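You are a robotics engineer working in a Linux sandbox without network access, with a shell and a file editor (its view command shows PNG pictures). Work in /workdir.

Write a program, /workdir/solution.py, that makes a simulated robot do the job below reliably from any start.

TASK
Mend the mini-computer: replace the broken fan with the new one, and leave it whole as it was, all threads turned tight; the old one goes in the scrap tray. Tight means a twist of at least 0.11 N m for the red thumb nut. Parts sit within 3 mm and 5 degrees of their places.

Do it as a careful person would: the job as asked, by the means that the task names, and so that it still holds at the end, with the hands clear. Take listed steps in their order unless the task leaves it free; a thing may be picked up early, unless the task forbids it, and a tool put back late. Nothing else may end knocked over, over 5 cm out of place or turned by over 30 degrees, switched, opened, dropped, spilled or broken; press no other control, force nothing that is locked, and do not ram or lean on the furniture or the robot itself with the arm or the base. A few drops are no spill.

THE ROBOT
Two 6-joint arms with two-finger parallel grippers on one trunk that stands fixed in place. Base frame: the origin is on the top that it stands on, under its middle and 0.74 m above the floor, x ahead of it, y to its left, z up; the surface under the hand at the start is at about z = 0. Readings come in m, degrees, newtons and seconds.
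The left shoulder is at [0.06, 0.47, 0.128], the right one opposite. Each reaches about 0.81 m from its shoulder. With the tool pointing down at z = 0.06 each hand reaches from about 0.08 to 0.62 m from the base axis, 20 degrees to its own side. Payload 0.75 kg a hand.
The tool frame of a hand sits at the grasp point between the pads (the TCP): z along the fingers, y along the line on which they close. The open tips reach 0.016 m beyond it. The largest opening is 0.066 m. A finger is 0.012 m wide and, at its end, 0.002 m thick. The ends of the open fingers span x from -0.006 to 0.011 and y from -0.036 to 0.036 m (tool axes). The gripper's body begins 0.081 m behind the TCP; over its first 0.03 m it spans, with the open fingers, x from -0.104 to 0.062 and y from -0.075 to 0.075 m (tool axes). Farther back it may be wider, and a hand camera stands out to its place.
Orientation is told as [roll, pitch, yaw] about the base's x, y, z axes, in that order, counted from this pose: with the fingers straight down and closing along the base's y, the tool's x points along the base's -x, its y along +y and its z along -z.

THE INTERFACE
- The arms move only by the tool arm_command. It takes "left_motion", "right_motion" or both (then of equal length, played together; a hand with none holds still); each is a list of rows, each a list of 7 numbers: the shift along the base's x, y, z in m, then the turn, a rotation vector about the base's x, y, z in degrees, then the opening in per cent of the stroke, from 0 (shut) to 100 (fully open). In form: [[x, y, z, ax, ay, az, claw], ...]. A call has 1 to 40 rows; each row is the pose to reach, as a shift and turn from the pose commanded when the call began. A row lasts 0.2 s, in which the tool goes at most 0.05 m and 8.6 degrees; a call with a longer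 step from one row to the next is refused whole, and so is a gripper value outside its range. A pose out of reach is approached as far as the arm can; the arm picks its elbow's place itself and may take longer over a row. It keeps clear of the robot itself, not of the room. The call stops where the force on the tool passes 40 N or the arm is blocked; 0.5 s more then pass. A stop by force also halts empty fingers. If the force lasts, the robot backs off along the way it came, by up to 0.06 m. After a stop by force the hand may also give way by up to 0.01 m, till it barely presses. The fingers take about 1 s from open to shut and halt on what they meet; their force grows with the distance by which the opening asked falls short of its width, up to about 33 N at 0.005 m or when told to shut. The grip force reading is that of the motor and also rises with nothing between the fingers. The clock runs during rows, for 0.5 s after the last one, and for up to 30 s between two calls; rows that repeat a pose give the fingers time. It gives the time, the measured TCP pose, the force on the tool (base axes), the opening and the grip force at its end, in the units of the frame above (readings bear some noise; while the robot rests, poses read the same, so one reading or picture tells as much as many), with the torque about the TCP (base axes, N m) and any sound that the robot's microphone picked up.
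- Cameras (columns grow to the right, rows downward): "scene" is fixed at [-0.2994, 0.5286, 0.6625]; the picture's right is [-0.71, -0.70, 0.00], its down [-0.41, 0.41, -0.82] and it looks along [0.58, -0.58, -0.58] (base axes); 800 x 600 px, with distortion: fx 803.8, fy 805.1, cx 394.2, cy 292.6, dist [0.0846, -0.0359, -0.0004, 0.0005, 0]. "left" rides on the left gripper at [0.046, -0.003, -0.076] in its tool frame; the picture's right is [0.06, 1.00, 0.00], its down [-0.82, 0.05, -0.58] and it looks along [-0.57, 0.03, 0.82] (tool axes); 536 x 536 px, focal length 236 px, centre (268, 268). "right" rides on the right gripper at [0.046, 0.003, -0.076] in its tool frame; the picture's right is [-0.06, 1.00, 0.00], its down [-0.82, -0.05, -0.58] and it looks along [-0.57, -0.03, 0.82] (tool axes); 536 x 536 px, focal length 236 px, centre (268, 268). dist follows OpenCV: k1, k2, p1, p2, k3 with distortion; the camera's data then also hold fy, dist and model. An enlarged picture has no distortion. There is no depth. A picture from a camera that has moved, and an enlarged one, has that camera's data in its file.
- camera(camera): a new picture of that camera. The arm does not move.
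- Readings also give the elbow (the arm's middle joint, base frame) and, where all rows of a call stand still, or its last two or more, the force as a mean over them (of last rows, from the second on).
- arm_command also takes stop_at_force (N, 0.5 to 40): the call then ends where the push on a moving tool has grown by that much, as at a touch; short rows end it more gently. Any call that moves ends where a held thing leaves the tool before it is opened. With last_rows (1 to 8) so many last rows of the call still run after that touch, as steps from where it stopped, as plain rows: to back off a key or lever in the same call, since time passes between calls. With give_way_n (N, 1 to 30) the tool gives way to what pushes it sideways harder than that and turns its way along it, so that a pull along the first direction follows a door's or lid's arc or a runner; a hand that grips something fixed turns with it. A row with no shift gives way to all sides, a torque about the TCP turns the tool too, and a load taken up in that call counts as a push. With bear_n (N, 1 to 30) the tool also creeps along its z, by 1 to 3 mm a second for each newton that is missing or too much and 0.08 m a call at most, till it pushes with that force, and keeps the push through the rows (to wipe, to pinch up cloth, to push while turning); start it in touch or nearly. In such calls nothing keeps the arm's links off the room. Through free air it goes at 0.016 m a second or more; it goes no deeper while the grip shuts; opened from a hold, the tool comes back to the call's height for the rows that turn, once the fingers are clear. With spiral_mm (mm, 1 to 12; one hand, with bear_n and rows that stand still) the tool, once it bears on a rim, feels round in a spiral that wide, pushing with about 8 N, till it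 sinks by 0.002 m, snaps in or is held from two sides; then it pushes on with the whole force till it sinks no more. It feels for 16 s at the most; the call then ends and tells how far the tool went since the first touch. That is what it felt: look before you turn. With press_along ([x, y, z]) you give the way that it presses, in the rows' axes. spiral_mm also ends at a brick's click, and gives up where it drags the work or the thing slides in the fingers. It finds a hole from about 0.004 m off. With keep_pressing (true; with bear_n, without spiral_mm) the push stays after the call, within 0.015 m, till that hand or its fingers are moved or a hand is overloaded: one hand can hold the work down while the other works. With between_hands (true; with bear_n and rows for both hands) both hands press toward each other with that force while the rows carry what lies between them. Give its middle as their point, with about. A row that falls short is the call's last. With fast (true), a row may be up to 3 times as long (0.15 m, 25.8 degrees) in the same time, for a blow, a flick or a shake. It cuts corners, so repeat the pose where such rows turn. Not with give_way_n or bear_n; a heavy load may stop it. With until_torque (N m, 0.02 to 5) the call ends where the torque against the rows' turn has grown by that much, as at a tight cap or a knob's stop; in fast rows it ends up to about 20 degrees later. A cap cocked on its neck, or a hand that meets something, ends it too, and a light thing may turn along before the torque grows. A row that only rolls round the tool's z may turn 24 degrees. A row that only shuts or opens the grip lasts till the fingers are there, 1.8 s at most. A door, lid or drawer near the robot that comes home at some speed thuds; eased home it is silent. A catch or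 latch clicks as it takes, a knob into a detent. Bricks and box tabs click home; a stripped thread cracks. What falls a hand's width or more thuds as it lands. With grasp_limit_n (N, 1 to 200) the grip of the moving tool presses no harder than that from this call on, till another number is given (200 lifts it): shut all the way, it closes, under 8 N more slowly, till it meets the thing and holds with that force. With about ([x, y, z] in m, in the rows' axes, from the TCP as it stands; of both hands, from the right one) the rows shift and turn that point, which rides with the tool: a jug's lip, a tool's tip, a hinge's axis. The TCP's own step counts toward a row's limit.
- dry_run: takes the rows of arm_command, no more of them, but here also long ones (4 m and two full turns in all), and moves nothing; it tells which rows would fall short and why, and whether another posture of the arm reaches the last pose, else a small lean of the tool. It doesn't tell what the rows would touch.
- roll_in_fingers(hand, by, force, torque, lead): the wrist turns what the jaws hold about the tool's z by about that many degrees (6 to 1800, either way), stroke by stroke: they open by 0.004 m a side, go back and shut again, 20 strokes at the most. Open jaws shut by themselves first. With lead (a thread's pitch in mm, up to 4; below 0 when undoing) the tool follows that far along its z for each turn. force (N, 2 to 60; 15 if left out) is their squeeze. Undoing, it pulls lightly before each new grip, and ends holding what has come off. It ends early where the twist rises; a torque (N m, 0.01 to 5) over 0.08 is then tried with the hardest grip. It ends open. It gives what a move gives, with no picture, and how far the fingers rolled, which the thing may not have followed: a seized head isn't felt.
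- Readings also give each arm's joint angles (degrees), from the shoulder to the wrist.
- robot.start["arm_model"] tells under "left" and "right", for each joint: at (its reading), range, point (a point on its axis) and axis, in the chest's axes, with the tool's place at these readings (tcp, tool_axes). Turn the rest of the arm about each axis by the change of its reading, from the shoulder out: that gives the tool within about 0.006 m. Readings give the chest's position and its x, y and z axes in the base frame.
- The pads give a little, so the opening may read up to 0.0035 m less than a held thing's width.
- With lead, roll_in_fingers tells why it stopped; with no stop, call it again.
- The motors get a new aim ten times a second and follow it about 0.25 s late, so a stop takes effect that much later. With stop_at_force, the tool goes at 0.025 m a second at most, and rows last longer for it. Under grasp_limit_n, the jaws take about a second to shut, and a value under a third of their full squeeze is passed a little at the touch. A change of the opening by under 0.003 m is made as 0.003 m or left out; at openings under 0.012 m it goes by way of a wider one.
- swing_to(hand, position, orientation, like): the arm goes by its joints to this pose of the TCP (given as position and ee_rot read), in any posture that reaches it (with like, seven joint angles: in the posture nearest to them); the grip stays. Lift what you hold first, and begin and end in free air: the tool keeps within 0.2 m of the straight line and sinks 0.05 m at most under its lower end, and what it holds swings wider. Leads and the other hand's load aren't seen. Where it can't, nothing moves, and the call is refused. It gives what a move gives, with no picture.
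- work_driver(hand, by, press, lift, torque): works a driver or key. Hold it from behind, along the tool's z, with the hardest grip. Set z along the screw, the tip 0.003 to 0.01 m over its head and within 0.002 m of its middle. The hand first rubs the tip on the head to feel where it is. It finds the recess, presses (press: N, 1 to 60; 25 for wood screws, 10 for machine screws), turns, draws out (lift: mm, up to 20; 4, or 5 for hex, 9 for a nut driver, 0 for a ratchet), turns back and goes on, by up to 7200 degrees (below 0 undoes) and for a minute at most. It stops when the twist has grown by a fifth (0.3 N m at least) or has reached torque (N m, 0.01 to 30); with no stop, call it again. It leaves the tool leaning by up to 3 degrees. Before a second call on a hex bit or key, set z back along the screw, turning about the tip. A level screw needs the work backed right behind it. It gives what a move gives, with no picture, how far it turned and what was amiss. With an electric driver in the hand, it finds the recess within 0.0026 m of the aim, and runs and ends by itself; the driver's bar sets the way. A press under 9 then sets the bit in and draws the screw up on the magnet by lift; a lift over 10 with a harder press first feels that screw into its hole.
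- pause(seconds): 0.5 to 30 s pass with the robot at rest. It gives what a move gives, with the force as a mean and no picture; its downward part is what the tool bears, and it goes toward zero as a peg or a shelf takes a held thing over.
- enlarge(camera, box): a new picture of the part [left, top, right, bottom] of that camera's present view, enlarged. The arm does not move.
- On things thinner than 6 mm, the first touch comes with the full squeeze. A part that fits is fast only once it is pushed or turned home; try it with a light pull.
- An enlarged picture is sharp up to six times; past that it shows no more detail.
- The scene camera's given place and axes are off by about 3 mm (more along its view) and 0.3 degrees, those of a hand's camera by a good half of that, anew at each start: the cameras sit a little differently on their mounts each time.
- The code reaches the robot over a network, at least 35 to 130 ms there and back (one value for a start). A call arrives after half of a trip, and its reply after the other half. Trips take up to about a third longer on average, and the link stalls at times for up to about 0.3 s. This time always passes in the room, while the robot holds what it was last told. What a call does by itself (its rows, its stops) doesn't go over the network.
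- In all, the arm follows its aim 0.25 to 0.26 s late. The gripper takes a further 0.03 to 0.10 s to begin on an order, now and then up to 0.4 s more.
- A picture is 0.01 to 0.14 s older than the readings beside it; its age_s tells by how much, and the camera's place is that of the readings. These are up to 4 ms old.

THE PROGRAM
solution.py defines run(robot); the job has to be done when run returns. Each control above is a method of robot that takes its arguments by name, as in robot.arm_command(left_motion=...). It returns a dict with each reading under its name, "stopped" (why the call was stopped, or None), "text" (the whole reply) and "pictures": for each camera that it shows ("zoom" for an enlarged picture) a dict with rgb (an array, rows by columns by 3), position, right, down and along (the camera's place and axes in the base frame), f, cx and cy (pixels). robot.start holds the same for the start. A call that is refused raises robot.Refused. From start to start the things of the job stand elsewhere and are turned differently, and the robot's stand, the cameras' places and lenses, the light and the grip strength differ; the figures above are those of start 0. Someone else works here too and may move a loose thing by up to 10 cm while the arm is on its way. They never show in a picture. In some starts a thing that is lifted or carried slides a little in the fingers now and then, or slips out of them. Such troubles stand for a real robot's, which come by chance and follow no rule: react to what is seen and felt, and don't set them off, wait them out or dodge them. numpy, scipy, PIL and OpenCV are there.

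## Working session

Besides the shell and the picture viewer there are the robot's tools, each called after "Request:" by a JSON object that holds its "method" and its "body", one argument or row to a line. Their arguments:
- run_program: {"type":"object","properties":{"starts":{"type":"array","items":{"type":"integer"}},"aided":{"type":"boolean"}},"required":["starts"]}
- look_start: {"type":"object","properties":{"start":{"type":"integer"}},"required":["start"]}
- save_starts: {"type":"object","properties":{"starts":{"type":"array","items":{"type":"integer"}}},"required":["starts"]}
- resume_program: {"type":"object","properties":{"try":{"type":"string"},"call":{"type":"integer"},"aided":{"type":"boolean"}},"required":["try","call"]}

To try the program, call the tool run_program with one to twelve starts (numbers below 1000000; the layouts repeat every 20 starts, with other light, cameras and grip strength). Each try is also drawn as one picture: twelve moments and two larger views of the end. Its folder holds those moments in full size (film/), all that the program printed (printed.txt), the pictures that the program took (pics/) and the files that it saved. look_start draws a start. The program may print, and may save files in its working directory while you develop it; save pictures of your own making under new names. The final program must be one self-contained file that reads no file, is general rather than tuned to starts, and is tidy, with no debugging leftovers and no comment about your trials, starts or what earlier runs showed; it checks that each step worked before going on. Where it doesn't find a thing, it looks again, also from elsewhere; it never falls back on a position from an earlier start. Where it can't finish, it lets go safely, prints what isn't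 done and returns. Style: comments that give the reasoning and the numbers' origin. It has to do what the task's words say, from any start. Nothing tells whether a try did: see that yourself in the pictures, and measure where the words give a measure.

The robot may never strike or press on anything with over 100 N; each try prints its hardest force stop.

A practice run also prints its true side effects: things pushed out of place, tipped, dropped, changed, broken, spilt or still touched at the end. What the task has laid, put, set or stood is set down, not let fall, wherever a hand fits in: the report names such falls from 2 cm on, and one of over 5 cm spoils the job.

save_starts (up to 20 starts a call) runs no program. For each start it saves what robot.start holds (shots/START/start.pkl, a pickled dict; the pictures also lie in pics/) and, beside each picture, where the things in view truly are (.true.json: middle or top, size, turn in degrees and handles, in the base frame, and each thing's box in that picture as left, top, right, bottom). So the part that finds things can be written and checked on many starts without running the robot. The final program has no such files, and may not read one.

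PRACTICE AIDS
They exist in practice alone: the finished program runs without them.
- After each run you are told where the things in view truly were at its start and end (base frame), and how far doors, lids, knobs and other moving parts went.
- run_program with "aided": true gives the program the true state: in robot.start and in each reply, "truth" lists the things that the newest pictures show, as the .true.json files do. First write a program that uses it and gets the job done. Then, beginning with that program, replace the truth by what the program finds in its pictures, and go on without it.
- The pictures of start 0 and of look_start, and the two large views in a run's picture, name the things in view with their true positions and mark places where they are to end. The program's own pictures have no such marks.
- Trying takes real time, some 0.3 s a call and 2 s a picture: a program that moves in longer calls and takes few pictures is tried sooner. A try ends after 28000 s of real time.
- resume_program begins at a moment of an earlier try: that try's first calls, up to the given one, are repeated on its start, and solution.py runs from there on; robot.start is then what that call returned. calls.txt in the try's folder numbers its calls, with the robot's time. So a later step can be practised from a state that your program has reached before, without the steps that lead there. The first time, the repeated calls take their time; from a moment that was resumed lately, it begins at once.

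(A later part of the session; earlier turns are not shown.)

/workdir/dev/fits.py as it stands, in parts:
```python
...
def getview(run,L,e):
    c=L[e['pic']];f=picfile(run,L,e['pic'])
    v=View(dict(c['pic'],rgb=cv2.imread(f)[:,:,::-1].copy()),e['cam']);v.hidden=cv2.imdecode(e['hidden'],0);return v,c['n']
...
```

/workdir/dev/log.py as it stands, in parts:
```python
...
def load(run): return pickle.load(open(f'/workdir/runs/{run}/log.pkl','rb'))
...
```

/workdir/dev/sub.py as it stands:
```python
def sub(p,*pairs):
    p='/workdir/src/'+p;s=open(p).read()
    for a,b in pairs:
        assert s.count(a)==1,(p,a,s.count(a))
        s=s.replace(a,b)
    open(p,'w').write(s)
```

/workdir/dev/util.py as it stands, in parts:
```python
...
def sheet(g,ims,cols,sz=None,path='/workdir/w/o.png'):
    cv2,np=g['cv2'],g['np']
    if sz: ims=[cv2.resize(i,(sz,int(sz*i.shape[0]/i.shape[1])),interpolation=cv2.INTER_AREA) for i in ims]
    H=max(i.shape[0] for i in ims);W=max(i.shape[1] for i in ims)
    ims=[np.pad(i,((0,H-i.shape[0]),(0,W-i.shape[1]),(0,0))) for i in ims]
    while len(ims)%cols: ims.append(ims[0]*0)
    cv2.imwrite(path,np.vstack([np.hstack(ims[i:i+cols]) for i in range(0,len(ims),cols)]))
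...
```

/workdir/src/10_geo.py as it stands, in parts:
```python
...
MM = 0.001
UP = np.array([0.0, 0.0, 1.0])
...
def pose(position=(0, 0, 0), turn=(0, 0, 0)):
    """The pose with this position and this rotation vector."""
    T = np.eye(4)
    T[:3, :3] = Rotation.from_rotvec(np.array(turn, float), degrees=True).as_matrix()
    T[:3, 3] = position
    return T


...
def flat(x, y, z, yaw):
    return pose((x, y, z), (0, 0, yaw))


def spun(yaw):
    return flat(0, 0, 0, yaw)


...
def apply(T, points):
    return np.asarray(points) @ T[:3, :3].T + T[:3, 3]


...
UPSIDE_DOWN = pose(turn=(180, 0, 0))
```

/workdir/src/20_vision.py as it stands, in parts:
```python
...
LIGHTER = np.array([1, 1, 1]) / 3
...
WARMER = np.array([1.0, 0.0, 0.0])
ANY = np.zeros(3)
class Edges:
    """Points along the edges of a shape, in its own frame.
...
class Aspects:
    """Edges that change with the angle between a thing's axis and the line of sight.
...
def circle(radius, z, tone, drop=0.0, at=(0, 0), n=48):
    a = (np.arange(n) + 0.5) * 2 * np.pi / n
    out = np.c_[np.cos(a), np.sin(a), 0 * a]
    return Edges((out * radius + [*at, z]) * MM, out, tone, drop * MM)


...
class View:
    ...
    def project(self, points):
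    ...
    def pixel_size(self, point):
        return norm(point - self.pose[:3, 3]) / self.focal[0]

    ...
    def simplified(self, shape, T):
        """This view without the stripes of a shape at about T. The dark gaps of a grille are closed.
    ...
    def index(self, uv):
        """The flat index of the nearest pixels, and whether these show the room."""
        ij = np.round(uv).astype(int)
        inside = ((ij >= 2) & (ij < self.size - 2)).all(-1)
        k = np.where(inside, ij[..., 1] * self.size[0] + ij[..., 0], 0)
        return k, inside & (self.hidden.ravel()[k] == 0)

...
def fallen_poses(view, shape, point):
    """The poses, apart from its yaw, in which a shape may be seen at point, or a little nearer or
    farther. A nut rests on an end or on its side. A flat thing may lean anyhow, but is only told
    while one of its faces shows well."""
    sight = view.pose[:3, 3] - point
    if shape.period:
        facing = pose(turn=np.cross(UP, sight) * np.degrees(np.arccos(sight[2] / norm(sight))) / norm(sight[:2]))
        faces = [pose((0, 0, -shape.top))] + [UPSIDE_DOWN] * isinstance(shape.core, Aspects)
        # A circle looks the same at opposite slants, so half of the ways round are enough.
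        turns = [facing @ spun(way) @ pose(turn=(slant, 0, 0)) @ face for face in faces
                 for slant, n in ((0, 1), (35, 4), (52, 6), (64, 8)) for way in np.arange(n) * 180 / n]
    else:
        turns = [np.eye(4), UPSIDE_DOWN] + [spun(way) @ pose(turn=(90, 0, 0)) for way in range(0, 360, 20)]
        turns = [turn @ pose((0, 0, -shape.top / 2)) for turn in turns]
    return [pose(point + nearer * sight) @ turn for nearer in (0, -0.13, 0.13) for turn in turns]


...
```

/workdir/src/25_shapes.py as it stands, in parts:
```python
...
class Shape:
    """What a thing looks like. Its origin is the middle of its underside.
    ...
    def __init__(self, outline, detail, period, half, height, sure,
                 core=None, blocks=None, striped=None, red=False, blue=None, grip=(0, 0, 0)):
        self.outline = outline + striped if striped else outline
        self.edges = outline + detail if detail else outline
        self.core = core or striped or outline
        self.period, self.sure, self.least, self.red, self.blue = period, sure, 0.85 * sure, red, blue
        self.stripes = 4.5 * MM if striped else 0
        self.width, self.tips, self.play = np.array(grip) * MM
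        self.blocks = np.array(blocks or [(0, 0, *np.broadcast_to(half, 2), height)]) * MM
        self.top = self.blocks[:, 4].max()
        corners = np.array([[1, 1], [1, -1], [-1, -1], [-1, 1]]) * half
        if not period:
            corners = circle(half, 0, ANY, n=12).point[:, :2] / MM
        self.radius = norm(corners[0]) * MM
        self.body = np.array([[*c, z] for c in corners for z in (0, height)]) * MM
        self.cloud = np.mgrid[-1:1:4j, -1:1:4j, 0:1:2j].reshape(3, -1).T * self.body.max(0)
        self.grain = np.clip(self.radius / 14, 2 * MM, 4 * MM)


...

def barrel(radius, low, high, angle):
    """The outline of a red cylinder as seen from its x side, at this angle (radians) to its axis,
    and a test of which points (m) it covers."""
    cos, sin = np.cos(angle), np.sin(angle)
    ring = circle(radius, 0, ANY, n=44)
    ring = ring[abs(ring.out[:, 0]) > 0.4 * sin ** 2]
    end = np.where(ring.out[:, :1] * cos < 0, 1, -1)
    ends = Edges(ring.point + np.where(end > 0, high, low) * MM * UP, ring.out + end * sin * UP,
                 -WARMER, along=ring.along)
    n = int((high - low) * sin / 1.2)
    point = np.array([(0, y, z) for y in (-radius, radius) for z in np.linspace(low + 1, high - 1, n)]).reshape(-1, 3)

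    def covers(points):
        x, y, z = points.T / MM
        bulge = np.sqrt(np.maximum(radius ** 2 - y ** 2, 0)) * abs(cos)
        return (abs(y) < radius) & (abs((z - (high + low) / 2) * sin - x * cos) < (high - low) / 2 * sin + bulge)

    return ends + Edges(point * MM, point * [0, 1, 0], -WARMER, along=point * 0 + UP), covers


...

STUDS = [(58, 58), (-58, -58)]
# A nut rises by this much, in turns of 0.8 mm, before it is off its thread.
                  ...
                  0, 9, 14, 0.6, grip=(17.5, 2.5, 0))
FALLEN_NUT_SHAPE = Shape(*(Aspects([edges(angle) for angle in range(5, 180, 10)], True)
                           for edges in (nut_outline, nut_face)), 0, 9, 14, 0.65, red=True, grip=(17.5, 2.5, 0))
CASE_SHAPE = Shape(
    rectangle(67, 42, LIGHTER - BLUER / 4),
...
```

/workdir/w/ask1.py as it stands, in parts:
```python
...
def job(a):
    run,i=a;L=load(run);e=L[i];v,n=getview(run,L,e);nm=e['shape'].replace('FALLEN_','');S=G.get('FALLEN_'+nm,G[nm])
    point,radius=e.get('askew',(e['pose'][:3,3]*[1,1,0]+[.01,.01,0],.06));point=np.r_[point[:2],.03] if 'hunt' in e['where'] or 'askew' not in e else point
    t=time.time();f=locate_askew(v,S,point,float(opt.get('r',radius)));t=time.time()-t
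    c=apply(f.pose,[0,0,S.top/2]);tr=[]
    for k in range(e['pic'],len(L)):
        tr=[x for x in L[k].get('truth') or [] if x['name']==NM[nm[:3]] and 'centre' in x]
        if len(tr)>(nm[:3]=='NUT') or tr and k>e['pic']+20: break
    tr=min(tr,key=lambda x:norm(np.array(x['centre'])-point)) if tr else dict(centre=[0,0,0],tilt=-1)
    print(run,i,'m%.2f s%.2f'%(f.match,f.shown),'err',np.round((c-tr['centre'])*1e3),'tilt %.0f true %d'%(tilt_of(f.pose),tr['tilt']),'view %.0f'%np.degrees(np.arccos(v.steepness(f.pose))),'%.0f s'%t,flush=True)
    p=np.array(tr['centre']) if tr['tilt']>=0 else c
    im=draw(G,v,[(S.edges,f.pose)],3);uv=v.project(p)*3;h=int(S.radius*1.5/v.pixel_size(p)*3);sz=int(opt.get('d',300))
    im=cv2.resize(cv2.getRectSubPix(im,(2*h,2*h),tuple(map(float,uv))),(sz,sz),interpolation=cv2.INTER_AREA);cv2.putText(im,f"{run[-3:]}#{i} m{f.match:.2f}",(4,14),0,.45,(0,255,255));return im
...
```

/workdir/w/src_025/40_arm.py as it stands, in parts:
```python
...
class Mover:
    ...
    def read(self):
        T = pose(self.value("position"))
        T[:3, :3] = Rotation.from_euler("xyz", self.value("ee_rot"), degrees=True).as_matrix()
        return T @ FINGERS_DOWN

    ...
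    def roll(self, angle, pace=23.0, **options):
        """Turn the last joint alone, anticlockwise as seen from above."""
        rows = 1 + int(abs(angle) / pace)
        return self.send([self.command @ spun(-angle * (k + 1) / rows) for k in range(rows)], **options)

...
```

```bash
cd /workdir; cat src/70_job.py; cat dev/hook.py; cat dev/exp_flip.py
```

```text
# ---------------------------------------------------------------- the job

# One stroke of the wrist on a nut, in degrees.
STROKE_TURN = 160
# The task asks for 0.11 N m; the roll joint's friction makes the reading unsure by 0.04 N m.
TIGHT = 0.15


class Repair(Handling):
    def __init__(self, robot):
        super().__init__(robot)
        self.case_was_at = None

    def look_around(self):
        self.survey()
        # The arm with more bare bench round it takes the case apart, as it has room for the parts.
        self.arms.sort(key=lambda arm: -self.bare[cells_from(arm) < 0.5].sum())
        self.case_was_at = self.case.pose

    def bring_case_within_reach(self):
        """Slide the closed case a little, if the arms can't work on it where it stands."""
        if self.arms[0].reaches(self.case.pose, 0.005) and all(self.arm_for(
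                self.case.pose @ nut.seat) for nut in self.nuts):
            return
        self.survey()
        here, yaw = self.case.pose[:3, 3], yaw_of(self.case.pose)
        spare, way = self.spare_room(self.case, yaw), norm(CELLS - here, axis=-1)
        # The strokes on the nuts shift the case by up to 15 mm, which has to leave it within reach.
        beyond = np.max([np.min([cells_from(arm, apply(spun(yaw), nut.seat[:3, 3] * [1, 1, 0]))
                                 for arm in self.arms], 0) for nut in self.nuts], 0) - (REACH - 0.02)
        cost = way + 10 * np.maximum(beyond, 0) + np.min([
            0.1 * i + 10 * np.maximum(cells_from(arm) - (REACH - 0.025), 0) for i, arm in enumerate(self.arms)], 0)
        for share in (1, 0.7, 0.4):
            cost[at_cells(spare, here + share * (CELLS - here)) <= min(at_cells(spare, here), 0) - CELL] = np.inf
        if way.ravel()[cost.argmin()] > 0.01:
            self.slide_case(flat(*CELLS.reshape(-1, 3)[cost.argmin()], yaw))

    def over_nut(self, nut, yaw):
        return pose(nut.pose[:3, 3]) @ nut.grasp(yaw)

    def stroke_yaw(self, arm, nut):
        """The tool's yaw in the middle of the least awkward stroke."""
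        def cost(yaw):
            q = arm.solve(self.over_nut(nut, yaw))
            if q is None or abs(q[5]) > ROLL - 10 - STROKE_TURN / 2:
                return np.inf
            return sum(self.awkwardness(arm, self.over_nut(nut, yaw + STROKE_TURN * share), nut)
                       for share in (-0.5, -0.25, 0, 0.25, 0.5))

        return min(range(0, 360, 20), key=cost)

    def centre_on(self, arm, nut, yaw):
        """Put the roll axis on the nut's, or each stroke would drag the case about.
        Gives the nut's height over the lid as seen."""
        fit = locate(arm.view(CLOSE_UP), NUT_SHAPE, nut.pose, [2 * MM, 2 * MM, 2 * MM, 0.1, 0.1, 0.1])
        if fit.match < NUT_SHAPE.least:
            self.give_up_on(arm, nut)
        self.shift_case(fit.pose[:3, 3] - nut.pose[:3, 3])
        arm.settle(self.over_nut(nut, yaw), 1.2 * MM, 0, 1.8 * MM)
        return fit.pose[2, 3] - nut.seat[2, 3] + THREAD

    def turn_nut(self, arm, nut, angle, **options):
        """Grip a nut and turn it. Gives how far the hand turned, and whether the twist stopped it."""
        self.shut_on(arm, nut)
        before = arm.joints[5]
        reply = arm.roll(angle, **options)
        turned = np.sign(angle) * abs(arm.joints[5] - before)
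        top = nut.seat[2, 3]
        nut.local = levelled(nut.seat, np.clip(nut.local[2, 3] + PITCH * turned / 360, top - THREAD, top))
        return turned, "torque" in (reply["stopped"] or "")

    def turn_back(self, arm, nut, turned):
        arm.set_fingers(nut.shape.width + 12 * MM)
        arm.roll(-turned)

    def arm_for_nut(self, nut):
        arm = self.arm_for(self.case.pose @ nut.seat)
        if not arm:
            raise Mishap("a nut is out of reach")
        return arm

    def come_over_nut(self, arm, nut, side):
        """Bring a hand over a nut on its stud, at one end of its stroke. Gives the tool's yaw."""
        yaw = self.stroke_yaw(arm, nut) + side * STROKE_TURN / 2
        self.approach(arm, nut, lambda: inv(nut.pose) @ self.over_nut(nut, yaw))
        arm.settle(raised(self.over_nut(nut, yaw), 0.014), 2 * MM, height=3 * MM)
        arm.go(self.over_nut(nut, yaw), step=0.01)
        return yaw

    def unscrew(self, nut):
        self.survey()
        arm = self.arm_for_nut(nut)
        spot = self.spot(nut, arm, arm)
        if spot is None:
            raise Mishap("there is no room for a nut")
        yaw = self.come_over_nut(arm, nut, -1)
        # Once the nut is at the top of its thread, half a turn more makes sure that it is off.
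        for _ in range(30):
            height = self.centre_on(arm, nut, yaw)
            at_top = nut.local[2, 3] > nut.seat[2, 3] - 1e-6
            if at_top and height < THREAD - 1.5 * MM:
                nut.local, at_top = raised(nut.seat, height - THREAD), False
            self.turn_nut(arm, nut, STROKE_TURN)
            if at_top:
                self.lift(arm, nut)
                self.set_down(arm, self.lying_at(nut, spot))
                return
            self.turn_back(arm, nut, STROKE_TURN)
        raise Mishap("a nut doesn't come off")

    def remove(self, part):
        """Take a part off the case and lay it on the bench."""
        if part.on and self.lid.on:
            self.bring_case_within_reach()
        if part.on and part in self.nuts:
            self.unscrew(part)
        else:
            self.put_aside(part)

    def scrap(self, fan):
        def goals():
            return self.turned(fan, raised(self.tray.pose, TRAY_FLOOR))

        arm = self.make_ready(fan, goals()[0], False)
        self.take(arm, fan, goals(), bool(fan.on))
        goal = self.easiest(arm, fan, inv(arm.grip), goals())[1]
        self.travel(arm, raised(goal, 0.05) @ inv(arm.grip))
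        self.look(arm, self.tray, 8 * MM)
        self.set_down(arm, goals())
        if apart(fan.pose, self.tray.pose) > 0.025:
            raise Missing(fan, "doesn't lie in the tray")
        fan.lay(inv(self.tray.pose) @ fan.pose, self.tray)

    def fetch(self, part):
        """Get a part into a hand that reaches its seat, once that is seen to be ready for it."""
        arm = self.make_ready(part, self.case.pose @ part.seat, True)
        goals = self.turned(part, self.case.pose @ part.seat)
        grasp = self.best_grasp(arm, part, goals, True)[1]
        self.clear_for(arm)
        arm.set_fingers(STROKE)
        view = self.overlook(arm, self.easiest(arm, part, grasp, goals)[1] @ grasp)
        under = {self.duct: self.new_fan, self.lid: self.duct}.get(part)
        if under:
            self.check_seat(under, arm.view(box_round(view, under.pose[:3, 3], 0.05)))
        self.take(arm, part, self.turned(part, self.case.pose @ part.seat), True)
        return arm

    def fit(self, part):
        """Put a part in its place in the case, and see that it lies there."""
        if part.on:
            self.put_aside(part)
        arm = self.fetch(part)
        self.link.heard = ""
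        T = self.enter(arm)
        if part is self.new_fan:
            # A push fit goes home under 30 N at the most, and is heard to snap.
            for depth in range(6, 31, 3):
                if "snap" in self.link.heard or arm.value("ft_force")[2] > 30:
                    break
                arm.go(raised(T, -depth * MM), free=False)
            part.fast = "snap" in self.link.heard
        part.lay(part.seat, self.case)
        self.let_go(arm)
        self.check_seat(part, arm.view() if part is self.lid else self.look(arm, self.case))
        if part is self.new_fan and not part.fast:
            raise Mishap("the new fan didn't snap in")

    def screw_on(self, nut):
        self.bring_case_within_reach()
        if not nut.on:
            arm = self.fetch(nut)
            self.enter(arm)
            nut.lay(nut.seat, self.case)
            self.let_go(arm)
        arm = self.arm_for_nut(nut)
        yaw, stops = self.come_over_nut(arm, nut, 1), 0
        for stroke in range(30):
            height = self.centre_on(arm, nut, yaw)
            if stroke > 8 and height > THREAD - MM:
                nut.local = nut.seat
                arm.go(raised(arm.tool, 0.03))
                self.unscrew(nut)
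                raise Mishap("a nut didn't catch its thread")
            # A stop comes 0.25 s late and the twist grows by 0.005 N m a degree, so the last turn is slow.
            low = min(height, nut.local[2, 3] - nut.seat[2, 3] + THREAD) < 0.8 * PITCH
            angle, pace = (STROKE_TURN / 2, 4) if low else (STROKE_TURN, 23)
            turned, tight = self.turn_nut(arm, nut, -angle, pace=pace, until_torque=TIGHT)
            # It counts as tight when it is down on the lid and has stood the twist in two grips running.
            stops = stops + 1 if tight and height < 1.5 * MM else 0
            if stops == 2:
                nut.fast = True
                self.let_go(arm)
                return
            self.turn_back(arm, nut, turned)
        raise Mishap("a nut doesn't get tight")

    def open_steps(self):
        """The steps that are left to do, as far as is known, by name."""
        if self.case_was_at is None:
            return [("the whole repair", self.look_around)]
        steps, named = [], dict(zip(self.nuts, ("first nut", "second nut")))
        for part in (*self.nuts, self.lid, self.duct):
            if not self.new_fan.fast and (part.on or part.askew and self.old_fan.on is self.case):
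                steps.append((f"taking off the {named.get(part, part.name)}", partial(self.remove, part)))
        if self.old_fan.on is not self.tray:
            steps.append(("scrapping the broken fan", partial(self.scrap, self.old_fan)))
        for part in (self.new_fan, self.duct, self.lid):
            if not (self.new_fan.fast and part.on):
                steps.append((f"fitting the {part.name}", partial(self.fit, part)))
        for nut in self.nuts:
            if not nut.fast:
                steps.append((f"tightening the {named[nut]}", partial(self.screw_on, nut)))
        # The task lets a thing end up to 50 mm and 30 degrees from where it was; half is allowed here.
        strayed = gap(self.case_was_at, self.case.pose)
        if norm(strayed[:2]) > 0.025 or abs(strayed[5]) > 15:
            steps.append(("sliding the case back", partial(self.slide_case, self.case_was_at)))
        return steps

    def empty_hand(self, arm):
        """Set down what a hand carries, or let go of what it grips."""
        if arm.load:
            spot = self.spot(arm.load, arm, arm)
            if spot is None:
                raise Mishap(f"there is no room for the {arm.load.name}")
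            self.set_down(arm, self.lying_at(arm.load, spot))
        elif arm.tool[2, 3] < 0.12:
            self.let_go(arm)

    def recover(self):
        for arm in self.arms:
            self.empty_hand(arm)
        self.survey()

    def withdraw(self, arm):
        """Leave with an empty hand. A load that finds no place is lowered where it is till it rests."""
        with suppress(Mishap, self.link.robot.Refused):
            if arm.load:
                self.empty_hand(arm)
        with suppress(Mishap, self.link.robot.Refused):
            if arm.load:
                height = (arm.tool @ arm.grip)[2, 3]
                arm.lower(raised(arm.tool, -height), height, 5 * MM)
        with suppress(Mishap, self.link.robot.Refused):
            if arm.opening == 0:
                self.let_go(arm)
        with suppress(Mishap, self.link.robot.Refused):
            self.go_home(arm)


def run(robot):
    repair, mishaps, shaken = Repair(robot), 0, False
    for _ in range(80):
        steps = repair.open_steps()
        if not steps or mishaps > 14:
            break
        name, step = ("clearing up", repair.recover) if shaken else steps[0]
        try:
            step()
            shaken = False
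        except (Mishap, robot.Refused) as mishap:
            print(f"While {name}: {mishap}.")
            mishaps, shaken = mishaps + 1, True
    for arm in repair.arms:
        repair.withdraw(arm)
    left = [name for name, _ in repair.open_steps()]
    print("Not done: " + ", ".join(left) + "." if left else "The fan is replaced.")
# ---- development hook (not part of the program)
import pickle,time,sys,traceback
np.set_printoptions(precision=2,suppress=True,linewidth=200)
LOG=[];_call=Link.call;_locate=locate;_run=run;_T0=time.time();_state=dict(n=0)
def _where():
    f=sys._getframe(2);n=[]
    while f and f.f_code.co_name!='run':
        if f.f_code.co_name not in('<lambda>','send','drive','go','call','<listcomp>','_w'): n.append(f.f_code.co_name)
        f=f.f_back
    return '/'.join(n[::-1])
def _c(self,control,**k):
    _state['link']=self;_state['n']+=1
    try: r=_call(self,control,**k)
    except Exception as e:
        LOG.append(dict(kind='refused',control=control,args=k,where=_where(),why=str(e)));raise
    e=dict(kind='call',n=_state['n'],control=control,args=k,where=_where(),real=time.time()-_T0,r={a:b for a,b in r.items() if a not in('pictures','text','truth')},truth=r.get('truth'),
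        text=[l for l in r.get('text','').split('\n') if not l.startswith(('left','right','chest','time','truth'))])
    if 'job' in _state: e['arms']={a.side:dict(command=a.command.copy(),lag=a.lag.copy(),error=a.error.value.copy(),grip=a.grip.copy(),load=a.load and a.load.name) for a in _state['job'].arms}
    for p in r.get('pictures',{}).values():
        p['id']=len(LOG);e['pic']={a:b for a,b in p.items() if a!='rgb'}
    LOG.append(e);return r
Link.call=_c
def locate(view,shape,guess,doubt):
    t=time.time();f=_locate(view,shape,guess,doubt)
    LOG.append(dict(kind='fit',where=_where(),pic=view.data.get('id'),cam=view.pose.copy(),hidden=cv2.imencode('.png',view.hidden)[1],shape=[k for k,v in globals().items() if v is shape][0],guess=guess.copy(),doubt=np.array(doubt),pose=f.pose.copy(),match=f.match,shown=f.shown,spread=f.spread,t=time.time()-t))
    return f
_la=locate_askew
def locate_askew(view,shape,point,radius):
    t=time.time();n=len(LOG);f=_la(view,shape,point,radius);del LOG[n:]
    LOG.append(dict(kind='fit',askew=(point,radius),where=_where()+'/ASKEW',pic=view.data.get('id'),cam=view.pose.copy(),hidden=cv2.imencode('.png',view.hidden)[1],shape=[k for k,v in globals().items() if v is shape][0],guess=pose(point),doubt=None,pose=f.pose.copy(),match=f.match,shown=f.shown,spread=f.spread,t=time.time()-t))
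    return f
_ch=Handling.choose
def _c2(self,part,goals_of,square):
    t=time.time();r=_ch(self,part,goals_of,square);LOG.append(dict(kind='note',where=_where(),text='choose %s sq%d -> %.2f %s (%.1f s)'%(part.name,square,r[0],r[1] and r[1].side,time.time()-t)));return r
Handling.choose=_c2
_drive=Mover.drive
def _w(self,q,*a,**k):
    q0,lag=self.joints,self.lag.copy();r=_drive(self,q,*a,**k)
    LOG.append(dict(kind='drive',side=self.side,where=_where(),q0=q0,q=q,q1=self.joints,lag=lag,T0=self.chain.forward(q0),T=self.chain.forward(q),T1=self.read,free=k.get('free',True)));return r
Mover.drive=_w
_init=Repair.__init__
def _i(self,robot): _init(self,robot);_state['job']=self;LOG.append(dict(kind='init',mount={a.side:a.mount for a in self.arms},start={k:v for k,v in robot.start.items() if k!='pictures'}))
Repair.__init__=_i
_mi=Mishap.__init__
def _m(self,*a): _mi(self,*a);LOG.append(dict(kind='mishap',why=str(a),where=_where()))
Mishap.__init__=_m
_sv=Sight.survey
def _s(self): _sv(self);LOG.append(dict(kind='map',bare=np.packbits(self.bare),strange=np.packbits(self.strange),poses={t.name+str(i):t.pose.copy() for i,t in enumerate(self.things)}))
Sight.survey=_s
def run(robot):
    try: _run(robot)
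    finally:
        pickle.dump(LOG,open('log.pkl','wb'));print('real %.0f s, fits %.0f s'%(time.time()-_T0,sum(e['t'] for e in LOG if e['kind']=='fit')))
def tr(reply,name): return [(np.round(np.array(t['centre'])*1e3).astype(int).tolist(),t['yaw'],t['tilt']) for t in reply.get('truth') or [] if 'centre' in t and name in t['name']]
def flip(r,part,name,slant=118):
    r.survey();r.fuss=lambda part,goal:0
    def goals_at(spot):
        goals=[]
        for spin in range(0,360,90):
            T=pose(turn=(slant,0,0))@spun(spin);body=apply(T,part.shape.body);T=pose(-np.r_[body.mean(0)[:2],body[:,2].min()])@T
            goals+=[spot@spun(yaw)@T for yaw in range(0,360,45)]
        return goals
    arm=r.arms[0];spot=r.spot(part,arm,arm);goals=goals_at(spot)
    cost,grasp=r.best_grasp(arm,part,goals,False);print(name,'cost',cost)
    if grasp is None: del r.fuss;return
    r.take(arm,part,goals,False)
    goal=r.easiest(arm,part,inv(arm.grip),goals)[1]
    r.travel(arm,raised(goal,0.02)@inv(arm.grip));arm.view();arm.go(raised(goal,0.004)@inv(arm.grip),step=0.01)
    print('held',tr(r.link.reading,name));r.let_go(arm);del r.fuss
    part.lay(spot);r.go_home(arm);r.link.call('camera',camera='scene');c=tr(r.link.reading,name);print('after',c)
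    c=min(c,key=lambda x:norm(np.array(x[0])/1e3-spot[:3,3]));p=np.array(c[0])/1e3;part.lay(flat(p[0],p[1],0,c[1]))
    for yaw,off,h in ((0,0,.07),(90,0,.04),(0,.1,.1),(-90,.05,.15)):
        try: r.travel(arm,flat(p[0],p[1],h,yaw)@FINGERS_DOWN@pose((off,0,0)))
        except Mishap as m: print(m);continue
        v=arm.view();v=arm.view(box_round(v,p,part.shape.radius*1.5));LOG.append(dict(kind='fit',where='flip',pic=v.data.get('id'),cam=v.pose.copy(),hidden=cv2.imencode('.png',v.hidden)[1],shape=[k for k,x in globals().items() if x is part.shape][0],guess=part.pose,doubt=None,pose=part.pose,match=0,shown=0,spread=0,t=0));print('pic',len(LOG)-1)
def _run(robot):
    r=Repair(robot);r.look_around();r.bring_case_within_reach()
    for p in (*r.nuts,r.lid,r.duct,r.old_fan): r.remove(p)
    for p,name in ((r.old_fan,'broken fan'),(r.duct,'duct'),(r.nuts[0],'nut'),(r.new_fan,'new fan')):
        try:
            if not r.arms[0].reaches(p.pose,.03): r.put_aside(p,[r.arms[0]])
            flip(r,p,name)
        except Mishap as m:
            print(name,m)
            with suppress(Mishap): r.recover()
```

```bash
cd /workdir; export OMP_NUM_THREADS=1 OPENBLAS_NUM_THREADS=1; cat dev/fits.py | head -60; cat > w/cal4.py <<'E'
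import sys;sys.path.insert(0,'/workdir/dev')
from fits import *
S=FALLEN_NUT_SHAPE;run='025_start116';L=load(run);ims=[]
for i in (1552,1576,1610,1645,1652,1693,1743,1752):
    v=getview(run,L,L[i])[0];p=np.array([.271,.166,.053])
    print(i,[ (x['centre'],x['yaw'],x['tilt']) for k in range(L[i]['pic'],L[i]['pic']+1) for x in (L[k].get('truth') or []) if 'nut' in x['name'] and 'centre' in x], v.pixel_size(p)*1e3, v.data['rgb'].shape)
    h=int(.02/v.pixel_size(p));ims.append(cv2.resize(cv2.getRectSubPix(v.data['rgb'][...,::-1].copy(),(2*h,2*h),tuple(map(float,v.project(p)))),(370,370),interpolation=cv2.INTER_CUBIC))
sheet(G,ims,4)
E
python3 w/cal4.py
```

```text
"""fits.py run cols size fit-indices...: draws fits"""
import sys;sys.path.insert(0,'/workdir/dev')
from log import *
def picfile(run,L,i):
    fs=sorted([f for f in glob.glob(f'/workdir/runs/{run}'+'/pics/*.png') if not f.split('/')[-1].startswith('000_')],key=lambda f:int(f.split('/')[-1].split('_')[0]))
    return fs[sum('pic' in x and x['kind']=='call' for x in L[:i])]
def getview(run,L,e):
    c=L[e['pic']];f=picfile(run,L,e['pic'])
    v=View(dict(c['pic'],rgb=cv2.imread(f)[:,:,::-1].copy()),e['cam']);v.hidden=cv2.imdecode(e['hidden'],0);return v,c['n']
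if __name__=='__main__':
    run=sys.argv[1];L=load(run);ims=[];sz=int(sys.argv[3]);crop='-c' in sys.argv
    for i in [x for x in sys.argv[4:] if x[0]!='-']:
        e=L[int(i)];v,n=getview(run,L,e);E=G[e['shape']].edges
        k=2 if crop else 1
        im=draw(G,v,[(E,e['pose'])],k)
        if crop:
            uv=v.crossing(E,e['pose'])[1]*k;c=(uv.max(0)+uv.min(0))/2;h=int(max((uv.max(0)-uv.min(0)).max()*.65,80));im=cv2.getRectSubPix(im,(2*h,2*h),tuple(map(float,c)))
        im=cv2.resize(im,(sz,int(sz*im.shape[0]/im.shape[1])),interpolation=cv2.INTER_AREA);cv2.putText(im,f"#{i} n{n} m{e['match']:.2f}",(4,14),0,.45,(0,255,255));ims.append(im)
    sheet(G,ims,int(sys.argv[2]))
1552 [([0.271, 0.166, 0.053], 122.0, 90), ([0.418, 0.144, 0.052], 156.0, 0)] 0.2999765824550321 (536, 536, 3)
1576 [([0.271, 0.166, 0.053], 122.0, 90), ([0.418, 0.144, 0.052], 156.0, 0)] 0.3386622369041578 (536, 536, 3)
1610 [([0.271, 0.166, 0.053], 122.0, 90), ([0.418, 0.144, 0.052], 156.0, 0)] 0.2843677626911645 (536, 536, 3)
1645 [([0.271, 0.166, 0.053], 122.0, 90), ([0.418, 0.144, 0.052], 156.0, 0)] 0.32597065606468767 (536, 536, 3)
1652 [([0.271, 0.166, 0.053], 122.0, 90), ([0.418, 0.144, 0.052], 156.0, 0)] 0.32991942121290024 (536, 536, 3)
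1693 [([0.271, 0.166, 0.053], 122.0, 90), ([0.418, 0.144, 0.052], 156.0, 0)] 0.32518898830137666 (536, 536, 3)
1743 [([0.271, 0.166, 0.053], 122.0, 90), ([0.418, 0.144, 0.052], 156.0, 0)] 0.30055628532926143 (536, 536, 3)
1752 [([0.271, 0.166, 0.053], 122.0, 90), ([0.418, 0.144, 0.052], 156.0, 0)] 0.32164615636030175 (536, 536, 3)
```

View /workdir/w/o.png

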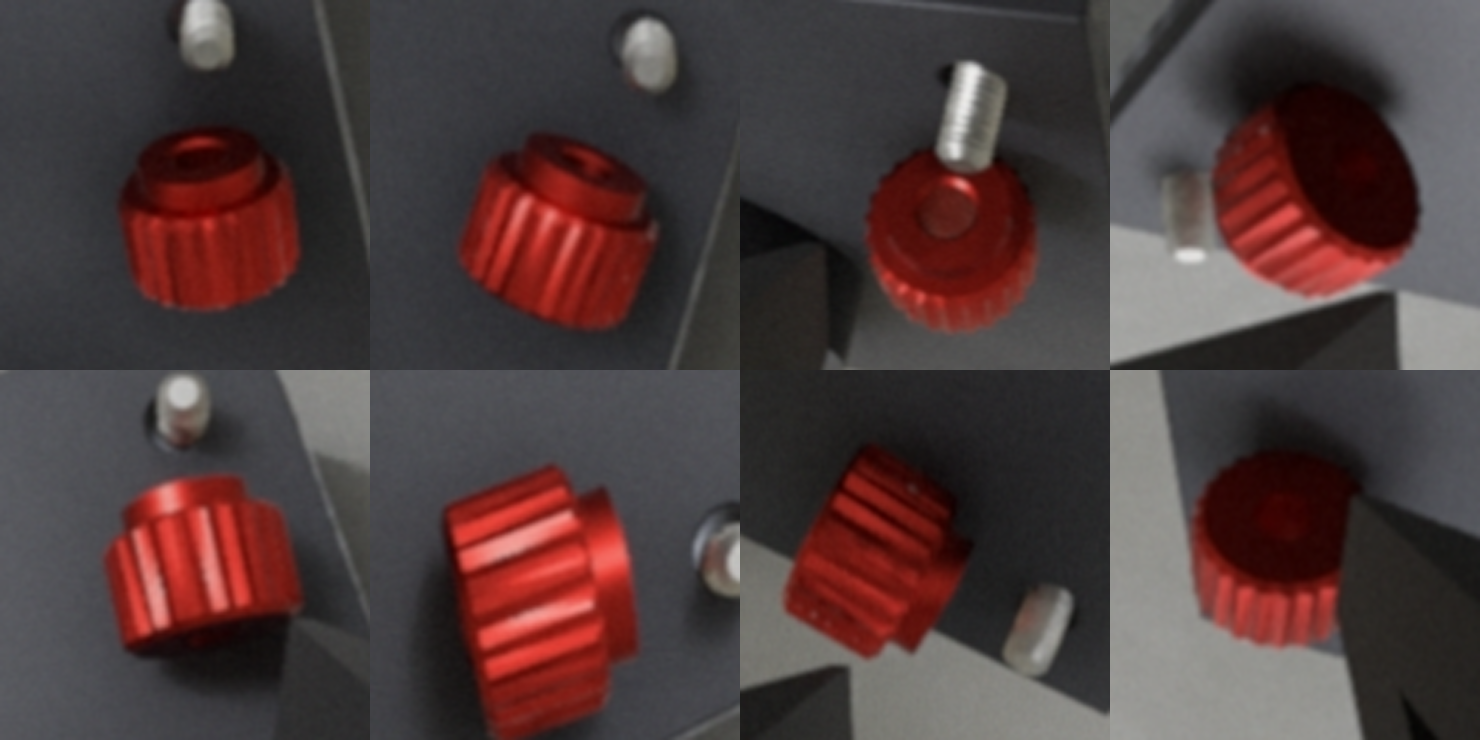

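```bash
cd /workdir; export OMP_NUM_THREADS=1 OPENBLAS_NUM_THREADS=1; cat > w/cal5.py <<'E'
import sys;sys.path.insert(0,'/workdir/dev')
from fits import *
from scipy.optimize import least_squares
S=FALLEN_NUT_SHAPE;run='025_start116';L=load(run);V=[]
p=np.array([.271,.166,.054])
a=np.linspace(0,2*np.pi,60,endpoint=False)
def cyl(r,lo,hi,ch=0): return np.vstack([np.c_[rr*np.cos(a),rr*np.sin(a),0*a+z] for rr,z in ((r-ch,lo),(r,lo+ch),(r,hi-ch),(r-ch,hi))])*MM
for i in (1552,1576,1610,1645,1652,1693,1743,1752):
    v=getview(run,L,L[i])[0];s=v.simplified(S,None).smooth[...,0]-1
    m=cv2.resize(s,None,fx=4,fy=4,interpolation=cv2.INTER_LINEAR)>.5
    cs=cv2.findContours(m.astype(np.uint8),cv2.RETR_EXTERNAL,cv2.CHAIN_APPROX_NONE)[0];uv=v.project(p)
    c=min([c for c in cs if len(c)>200],key=lambda c:norm(c[:,0].mean(0)/4-uv))[::6,0];c=(c+.5)/4-.5;c=c[v.index(c)[1]]
    V.append((v,c))
def res(v,c,x,sz):
    T=flat(p[0]+x[0]*MM,p[1]+x[1]*MM,p[2]+x[3]*MM,x[2])@pose(turn=(90,0,0))@pose((0,0,-.007))
    d=[np.array([cv2.pointPolygonTest(h,tuple(map(float,q)),True) for q in c]) for h in [cv2.convexHull(v.project(apply(T,b)).astype(np.float32)) for b in (cyl(sz[0],sz[1],14,sz[3]),cyl(sz[2],0,sz[1]+1))]]
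    return np.r_[np.max(d,0),x[3]/1.0]
sz=[9,4,6.3,.3];X=[]
for v,c in V:
    r=min((least_squares(lambda x:res(v,c,x,sz),[0,0,y,0],loss='cauchy',diff_step=None,x_scale=[1,1,5,1],jac='3-point',max_nfev=15) if 0 else least_squares(lambda x:res(v,c,x-1000,sz),np.array([0,0,y,0.])+1000,loss='soft_l1',diff_step=1e-4,max_nfev=15) for y in range(0,360,45)),key=lambda r:r.cost)
    X.append(r.x-1000);print(np.round(X[-1],1),'rms %.2f'%np.sqrt(np.mean(r.fun**2)))
f=lambda z:np.concatenate([res(v,c,z[4+4*i:8+4*i]-1000,z[:4]-1000) for i,(v,c) in enumerate(V)])
r=least_squares(f,np.r_[sz,np.ravel(X)]+1000,loss='cauchy',diff_step=1e-4,max_nfev=12);print(np.round(r.x[:4]-1000,2),np.round(r.x[4:].reshape(-1,4)-1000,1),np.sqrt(np.mean(r.fun**2)),(abs(r.fun)<.8).mean())
E
time python3 w/cal5.py
```

```text
[  0.9   3.  121.8   1.1] rms 0.81
[  0.9   2.9 120.5   3.3] rms 1.02
[  4.8   6.2 121.4   1.2] rms 2.63
[  0.1  -2.7 118.1  -0.9] rms 0.92
[  1.    1.8 121.2   2. ] rms 1.09
[  0.4   3.6 120.4   5.7] rms 1.03
[  3.2   1.  121.5   3.3] rms 1.07
[ -0.6   1.  123.9   0. ] rms 0.42
[9.29 3.   6.21 1.33] [[  0.5   2.9 121.3   2.2]
 [  0.7   2.7 121.    4.8]
 [  6.6   6.9 121.5   0.6]
 [  1.   -1.1 116.1   0.1]
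 [  1.1   1.9 121.    1.8]
 [  0.3   3.6 120.6   3. ]
 [  2.5   2.4 120.7   1.9]
 [  0.2   1.3 123.6   0.2]] 1.1344723978064786 0.8441558441558441
real	0m9.138s
user	0m8.893s
sys	0m0.324s
```

```bash
cd /workdir; export OMP_NUM_THREADS=1 OPENBLAS_NUM_THREADS=1; cat dev/sub.py; cat dev/build.py; head -30 dev/log.py; python3 - <<'E'
import sys;sys.path.insert(0,'dev')
from sub import sub
s=open('src/25_shapes.py').read()
a=s.index('def barrel(');b=s.index('STUDS = [')
new='''def silhouette(rings, angle):
    """The outline of a red, convex body through these rings (radius, z), as seen from its x side
    at this angle to its axis, and a test of which points it covers."""
    frame = pose(turn=(0, angle, 0))[:3, :3]
    points = np.vstack([circle(*ring, ANY).point for ring in rings]) @ frame
    hull = points[cv2.convexHull(np.float32(points[:, :2] / MM), returnPoints=False).ravel()]
    loop = np.vstack([hull, hull[:1]])
    way = np.r_[0, np.cumsum(norm(np.diff(loop[:, :2], axis=0), axis=1))]
    point = np.array([np.interp(np.linspace(0, way[-1], 46, endpoint=False), way, c) for c in loop.T]).T
    along = (np.roll(point, -1, 0) - np.roll(point, 1, 0)) * [1, 1, 0] / MM

    def covers(others):
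        return (((others @ frame)[:, None] - point) * np.cross(along, UP)).sum(-1).max(1) < 0

    return Edges(point @ frame.T, np.cross(along, UP) @ frame.T, -WARMER, along=along @ frame.T), covers


def fallen_nut_shape(standing):
    """A nut that stands on either end, or one that lies on its side. Its knurled, chamfered body
    sits on a collar. Seen steeply, the wall of one that stands mirrors the ground and isn't red."""
    outlines, holes = [], []
    for angle in range(5, 180, 10):
        body, in_body = silhouette([(8, 3), (9.3, 4.3), (9.3, 12.7), (8, 14)], angle)
        collar, in_collar = silhouette([(6.2, 0), (6.2, 4)], angle)
        outline = body[~in_collar(body.point)] + collar[~in_body(collar.point)]
        if standing and abs(angle - 90) > 50:
            outline = circle(8.9, 13.1 if angle < 90 else 4, -WARMER, n=44)
        outlines.append(outline)
        holes.append(circle(2.78, 14 * (angle < 90), LIGHTER - WARMER / 3, n=int(14 * np.cos(np.radians(angle)) ** 2)))
    rests = [np.eye(4), UPSIDE_DOWN] if standing else [spun(way) @ pose(turn=(90, 0, 0)) for way in range(0, 360, 20)]
    return Shape(Aspects(outlines, True), Aspects(holes, True), 0, 9, 14, 0.7, rests=rests, red=True, grip=(17.5, 2.5, 0))


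'''
s=s[:a]+new+s[b:]
a=s.index('FALLEN_NUT_SHAPE = ');b=s.index('CASE_SHAPE = ')
s=s[:a]+'STANDING_NUT_SHAPE, LYING_NUT_SHAPE = fallen_nut_shape(True), fallen_nut_shape(False)\n'+s[b:]
open('src/25_shapes.py','w').write(s)
sub('25_shapes.py',("core=None, blocks=None, striped=None, red=False, blue=None, grip=(0, 0, 0)):","core=None, rests=None, blocks=None, striped=None, red=False, blue=None, grip=(0, 0, 0)):"),
("        self.core = core or striped or outline\n","        self.core, self.rests = core or striped or outline, rests\n"))
sub('20_vision.py',('''    if shape.period:
        facing = pose(''','''    if shape.rests:
        turns = [rest @ pose((0, 0, -shape.top / 2)) for rest in shape.rests]
    else:
        facing = pose('''),('''    else:
        turns = [np.eye(4), UPSIDE_DOWN] + [spun(way) @ pose(turn=(90, 0, 0)) for way in range(0, 360, 20)]
        turns = [turn @ pose((0, 0, -shape.top / 2)) for turn in turns]
''',''))
E
sed -i "s/S=G.get('FALLEN_'+nm,G\[nm\])/nm=nm.replace('STANDING_','').replace('LYING_','');SS=[STANDING_NUT_SHAPE,LYING_NUT_SHAPE] if nm[:3]=='NUT' else [G.get('FALLEN_'+nm,G[nm])]/; s/t=time.time();f=locate_askew(v,S,point,float(opt.get('r',radius)));t=time.time()-t/t=time.time();ff=[(locate_askew(v,S,point,float(opt.get('r',radius))),S) for S in SS];t=time.time()-t;f,S=max(ff,key=lambda x:x[0].worth())/; s/'%.0f s'%t,flush/'%.0f s'%t,[(round(x.match,2),round(tilt_of(x.pose))) for x,_ in ff],flush/" w/ask1.py
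python3 dev/build.py dev/hook.py; python3 w/ask1.py 025_start116:1552,1576,1610,1645,1652,1693,1743,1752 -d=370 -r=0.1
```

```text
def sub(p,*pairs):
    p='/workdir/src/'+p;s=open(p).read()
    for a,b in pairs:
        assert s.count(a)==1,(p,a,s.count(a))
        s=s.replace(a,b)
    open(p,'w').write(s)
"""build.py [extra files...]: concatenates src into solution.py, then the extras"""
import glob,sys
s=''.join(open(f).read() for f in sorted(glob.glob('/workdir/src/*.py')))
for f in sys.argv[1:]: s+='\n'+open(f).read()
open('/workdir/solution.py','w').write(s);compile(s,'solution.py','exec');print(len(s.split('\n')),'lines')
"""log.py run [from [to]] [-v]: prints a run's log"""
import sys;sys.path.insert(0,'/workdir/dev')
from util import *
load_src(globals(),'25');G=globals()
def load(run): return pickle.load(open(f'/workdir/runs/{run}/log.pkl','rb'))
def short(w): return '/'.join(w.split('/')[-4:])
def P(T): return '(%.1f %.1f %.1f y%.1f t%.1f)'%(*(T[:3,3]*1e3),yaw_of(T),min(tilt_of(T),180-tilt_of(T)))
if __name__=='__main__':
    a=[x for x in sys.argv[1:] if x[0]!='-'];L=load(a[0]);lo=int(a[1]) if len(a)>1 else 0;hi=int(a[2]) if len(a)>2 else 10**6;n=0;last=None
    brief='-b' in sys.argv;fits='-f' in sys.argv
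    for i,e in enumerate(L):
        if e['kind']=='call': n=e['n']
        if not lo<=n<=hi: continue
        if e['kind']=='call':
            top=e['where'].split('/')[0];r=e['r']
            if brief or fits:
                w='/'.join(e['where'].split('/')[:2])
                if brief and w!=last and not w.startswith(('unscrew/turn','unscrew/centre','screw_on/turn','screw_on/centre')): print(n,'t%.0f'%r.get('time_s',0),w)
                last=w
                if r.get('stopped') and 'until_torque' not in e['args']: print(n,'STOP',r['stopped'])
                continue
            if e['control'] in('camera','enlarge'): continue
            h=e['args'].get('hand') or ('left' if 'left_motion' in e['args'] else 'right');T=readpose(G,r,h);rows=e['args'].get(h+'_motion')
            print(n,'t%.0f'%r['time_s'],short(e['where'])[-34:],h[0],len(rows) if rows else e['control'],P(T@FINGERS_DOWN),'F',np.round(r[h+'_ft_force']).astype(int).tolist(),'Tz %.2f'%r[h+'_torque'][2],'w%.1f'%(r[h+'_grip_width']*1e3),r['stopped'] or '',r.get('heard') or '',e['text'] if '-v' in sys.argv else '')
        elif e['kind']=='fit' and not brief:
            d=gap(e['guess'],e['pose']);print('  ',n,'fit#%d'%i,short(e['where'])[-26:],e['shape'][:-6],P(e['pose']),'d',np.round(d*[1e3,1e3,1e3,1,1,1],1).tolist(),'m%.2f s%.2f'%(e['match'],e['shown']))
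        elif e['kind']=='note': print('  ',n,'NOTE',short(e['where']),e['text'])
        elif e['kind'] in('mishap','refused'): print('  ',n,e['kind'].upper(),e['where'],e['why'][:200])
2018 lines
025_start116 1552 m0.91 s1.00 err [0. 3. 4.] tilt 90 true 90 view 116 10 s [(np.float64(0.36), 3), (np.float64(0.91), 90)]
025_start116 1576 m0.95 s1.00 err [0. 2. 8.] tilt 88 true 90 view 104 13 s [(np.float64(0.46), 1), (np.float64(0.95), 88)]
025_start116 1610 m0.74 s1.00 err [6. 7. 2.] tilt 91 true 90 view 159 10 s [(np.float64(0.41), 4), (np.float64(0.74), 91)]
025_start116 1645 m0.73 s0.83 err [ 1. -1.  1.] tilt 86 true 90 view 45 10 s [(np.float64(0.52), 1), (np.float64(0.73), 86)]
025_start116 1652 m0.86 s0.97 err [1. 2. 3.] tilt 90 true 90 view 74 10 s [(np.float64(0.49), 179), (np.float64(0.86), 90)]
025_start116 1693 m0.78 s1.00 err [0. 4. 4.] tilt 89 true 90 view 82 14 s [(np.float64(0.3), 179), (np.float64(0.78), 89)]
025_start116 1743 m0.80 s1.00 err [2. 3. 2.] tilt 87 true 90 view 80 10 s [(np.float64(0.45), 179), (np.float64(0.8), 87)]
025_start116 1752 m0.77 s0.78 err [0. 1. 1.] tilt 90 true 90 view 34 10 s [(np.float64(0.69), 176), (np.float64(0.77), 90)]
```

View /workdir/w/o.png

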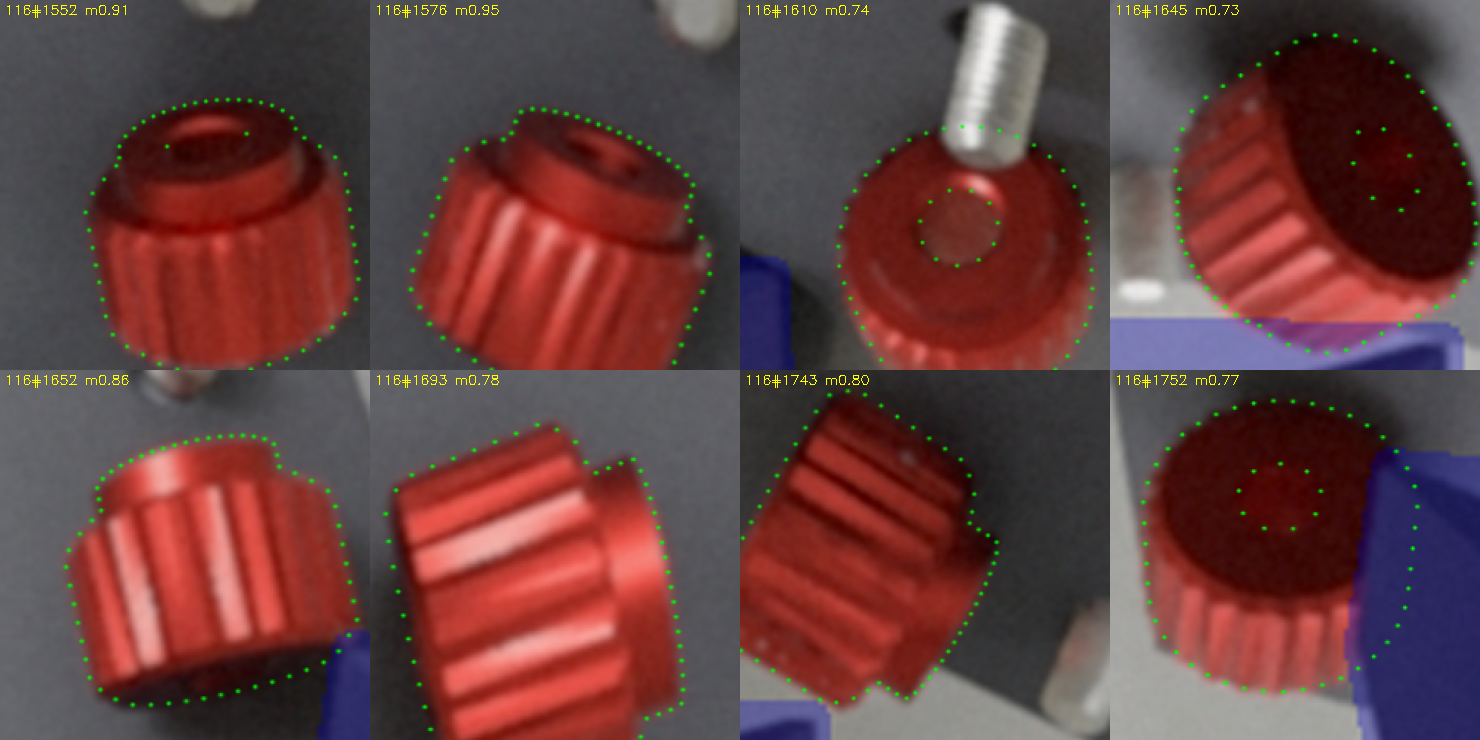

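```bash
cd /workdir; export OMP_NUM_THREADS=1 OPENBLAS_NUM_THREADS=1; ls runs | tail -20; python3 - <<'E'
import sys;sys.path.insert(0,'/workdir/dev')
from fits import *
for run in ('026_start1','026_start3','025_start110'):
    L=load(run);print(run,[(i,e['where'].split('/')[-2]) for i,e in enumerate(L) if e['kind']=='fit' and e['shape']=='NUT_SHAPE' and e['pose'][2,3]<.012 and 'inspect' not in e['where']])
E
```

```text
023_start4
024_start1
024_start19
024_start9
025_start102
025_start103
025_start105
025_start107
025_start110
025_start111
025_start112
025_start114
025_start115
025_start116
025_start117
025_start119
026_start1
026_start3
026_start5
026_start9
026_start1 [(206, 'set_down'), (426, 'set_down')]
026_start3 [(209, 'set_down'), (427, 'set_down')]
025_start110 [(232, 'set_down'), (447, 'set_down'), (1094, 'approach'), (1098, 'approach'), (1366, 'approach'), (1370, 'approach')]
```

```bash
cd /workdir; export OMP_NUM_THREADS=1 OPENBLAS_NUM_THREADS=1; python3 w/ask1.py 026_start1:206,426 026_start3:209,427 025_start110:232,1094,1098,1366 -d=370 -r=0.1
```

```text
026_start1 206 m0.89 s1.00 err [-2. -3.  2.] tilt 2 true 0 view 18 8 s [(np.float64(0.89), 2), (np.float64(0.55), 90)]
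026_start1 426 m0.89 s1.00 err [-6. -6.  1.] tilt 4 true 0 view 16 9 s [(np.float64(0.89), 4), (np.float64(0.6), 85)]
026_start3 427 m0.89 s1.00 err [3. 8. 1.] tilt 2 true 0 view 19 8 s [(np.float64(0.89), 2), (np.float64(0.6), 88)]
026_start3 209 m0.88 s1.00 err [-1.  3.  4.] tilt 175 true 0 view 161 9 s [(np.float64(0.88), 175), (np.float64(0.64), 84)]
025_start110 232 m0.86 s1.00 err [2. 2. 3.] tilt 175 true 0 view 160 8 s [(np.float64(0.86), 175), (np.float64(0.62), 89)]
025_start110 1094 m0.88 s1.00 err [3. 3. 1.] tilt 5 true 0 view 12 8 s [(np.float64(0.88), 5), (np.float64(0.64), 84)]
025_start110 1098 m0.88 s1.00 err [3. 2. 3.] tilt 174 true 0 view 162 7 s [(np.float64(0.88), 174), (np.float64(0.62), 87)]
025_start110 1366 m0.89 s1.00 err [8. 2. 2.] tilt 3 true 0 view 14 8 s [(np.float64(0.89), 3), (np.float64(0.62), 86)]
```

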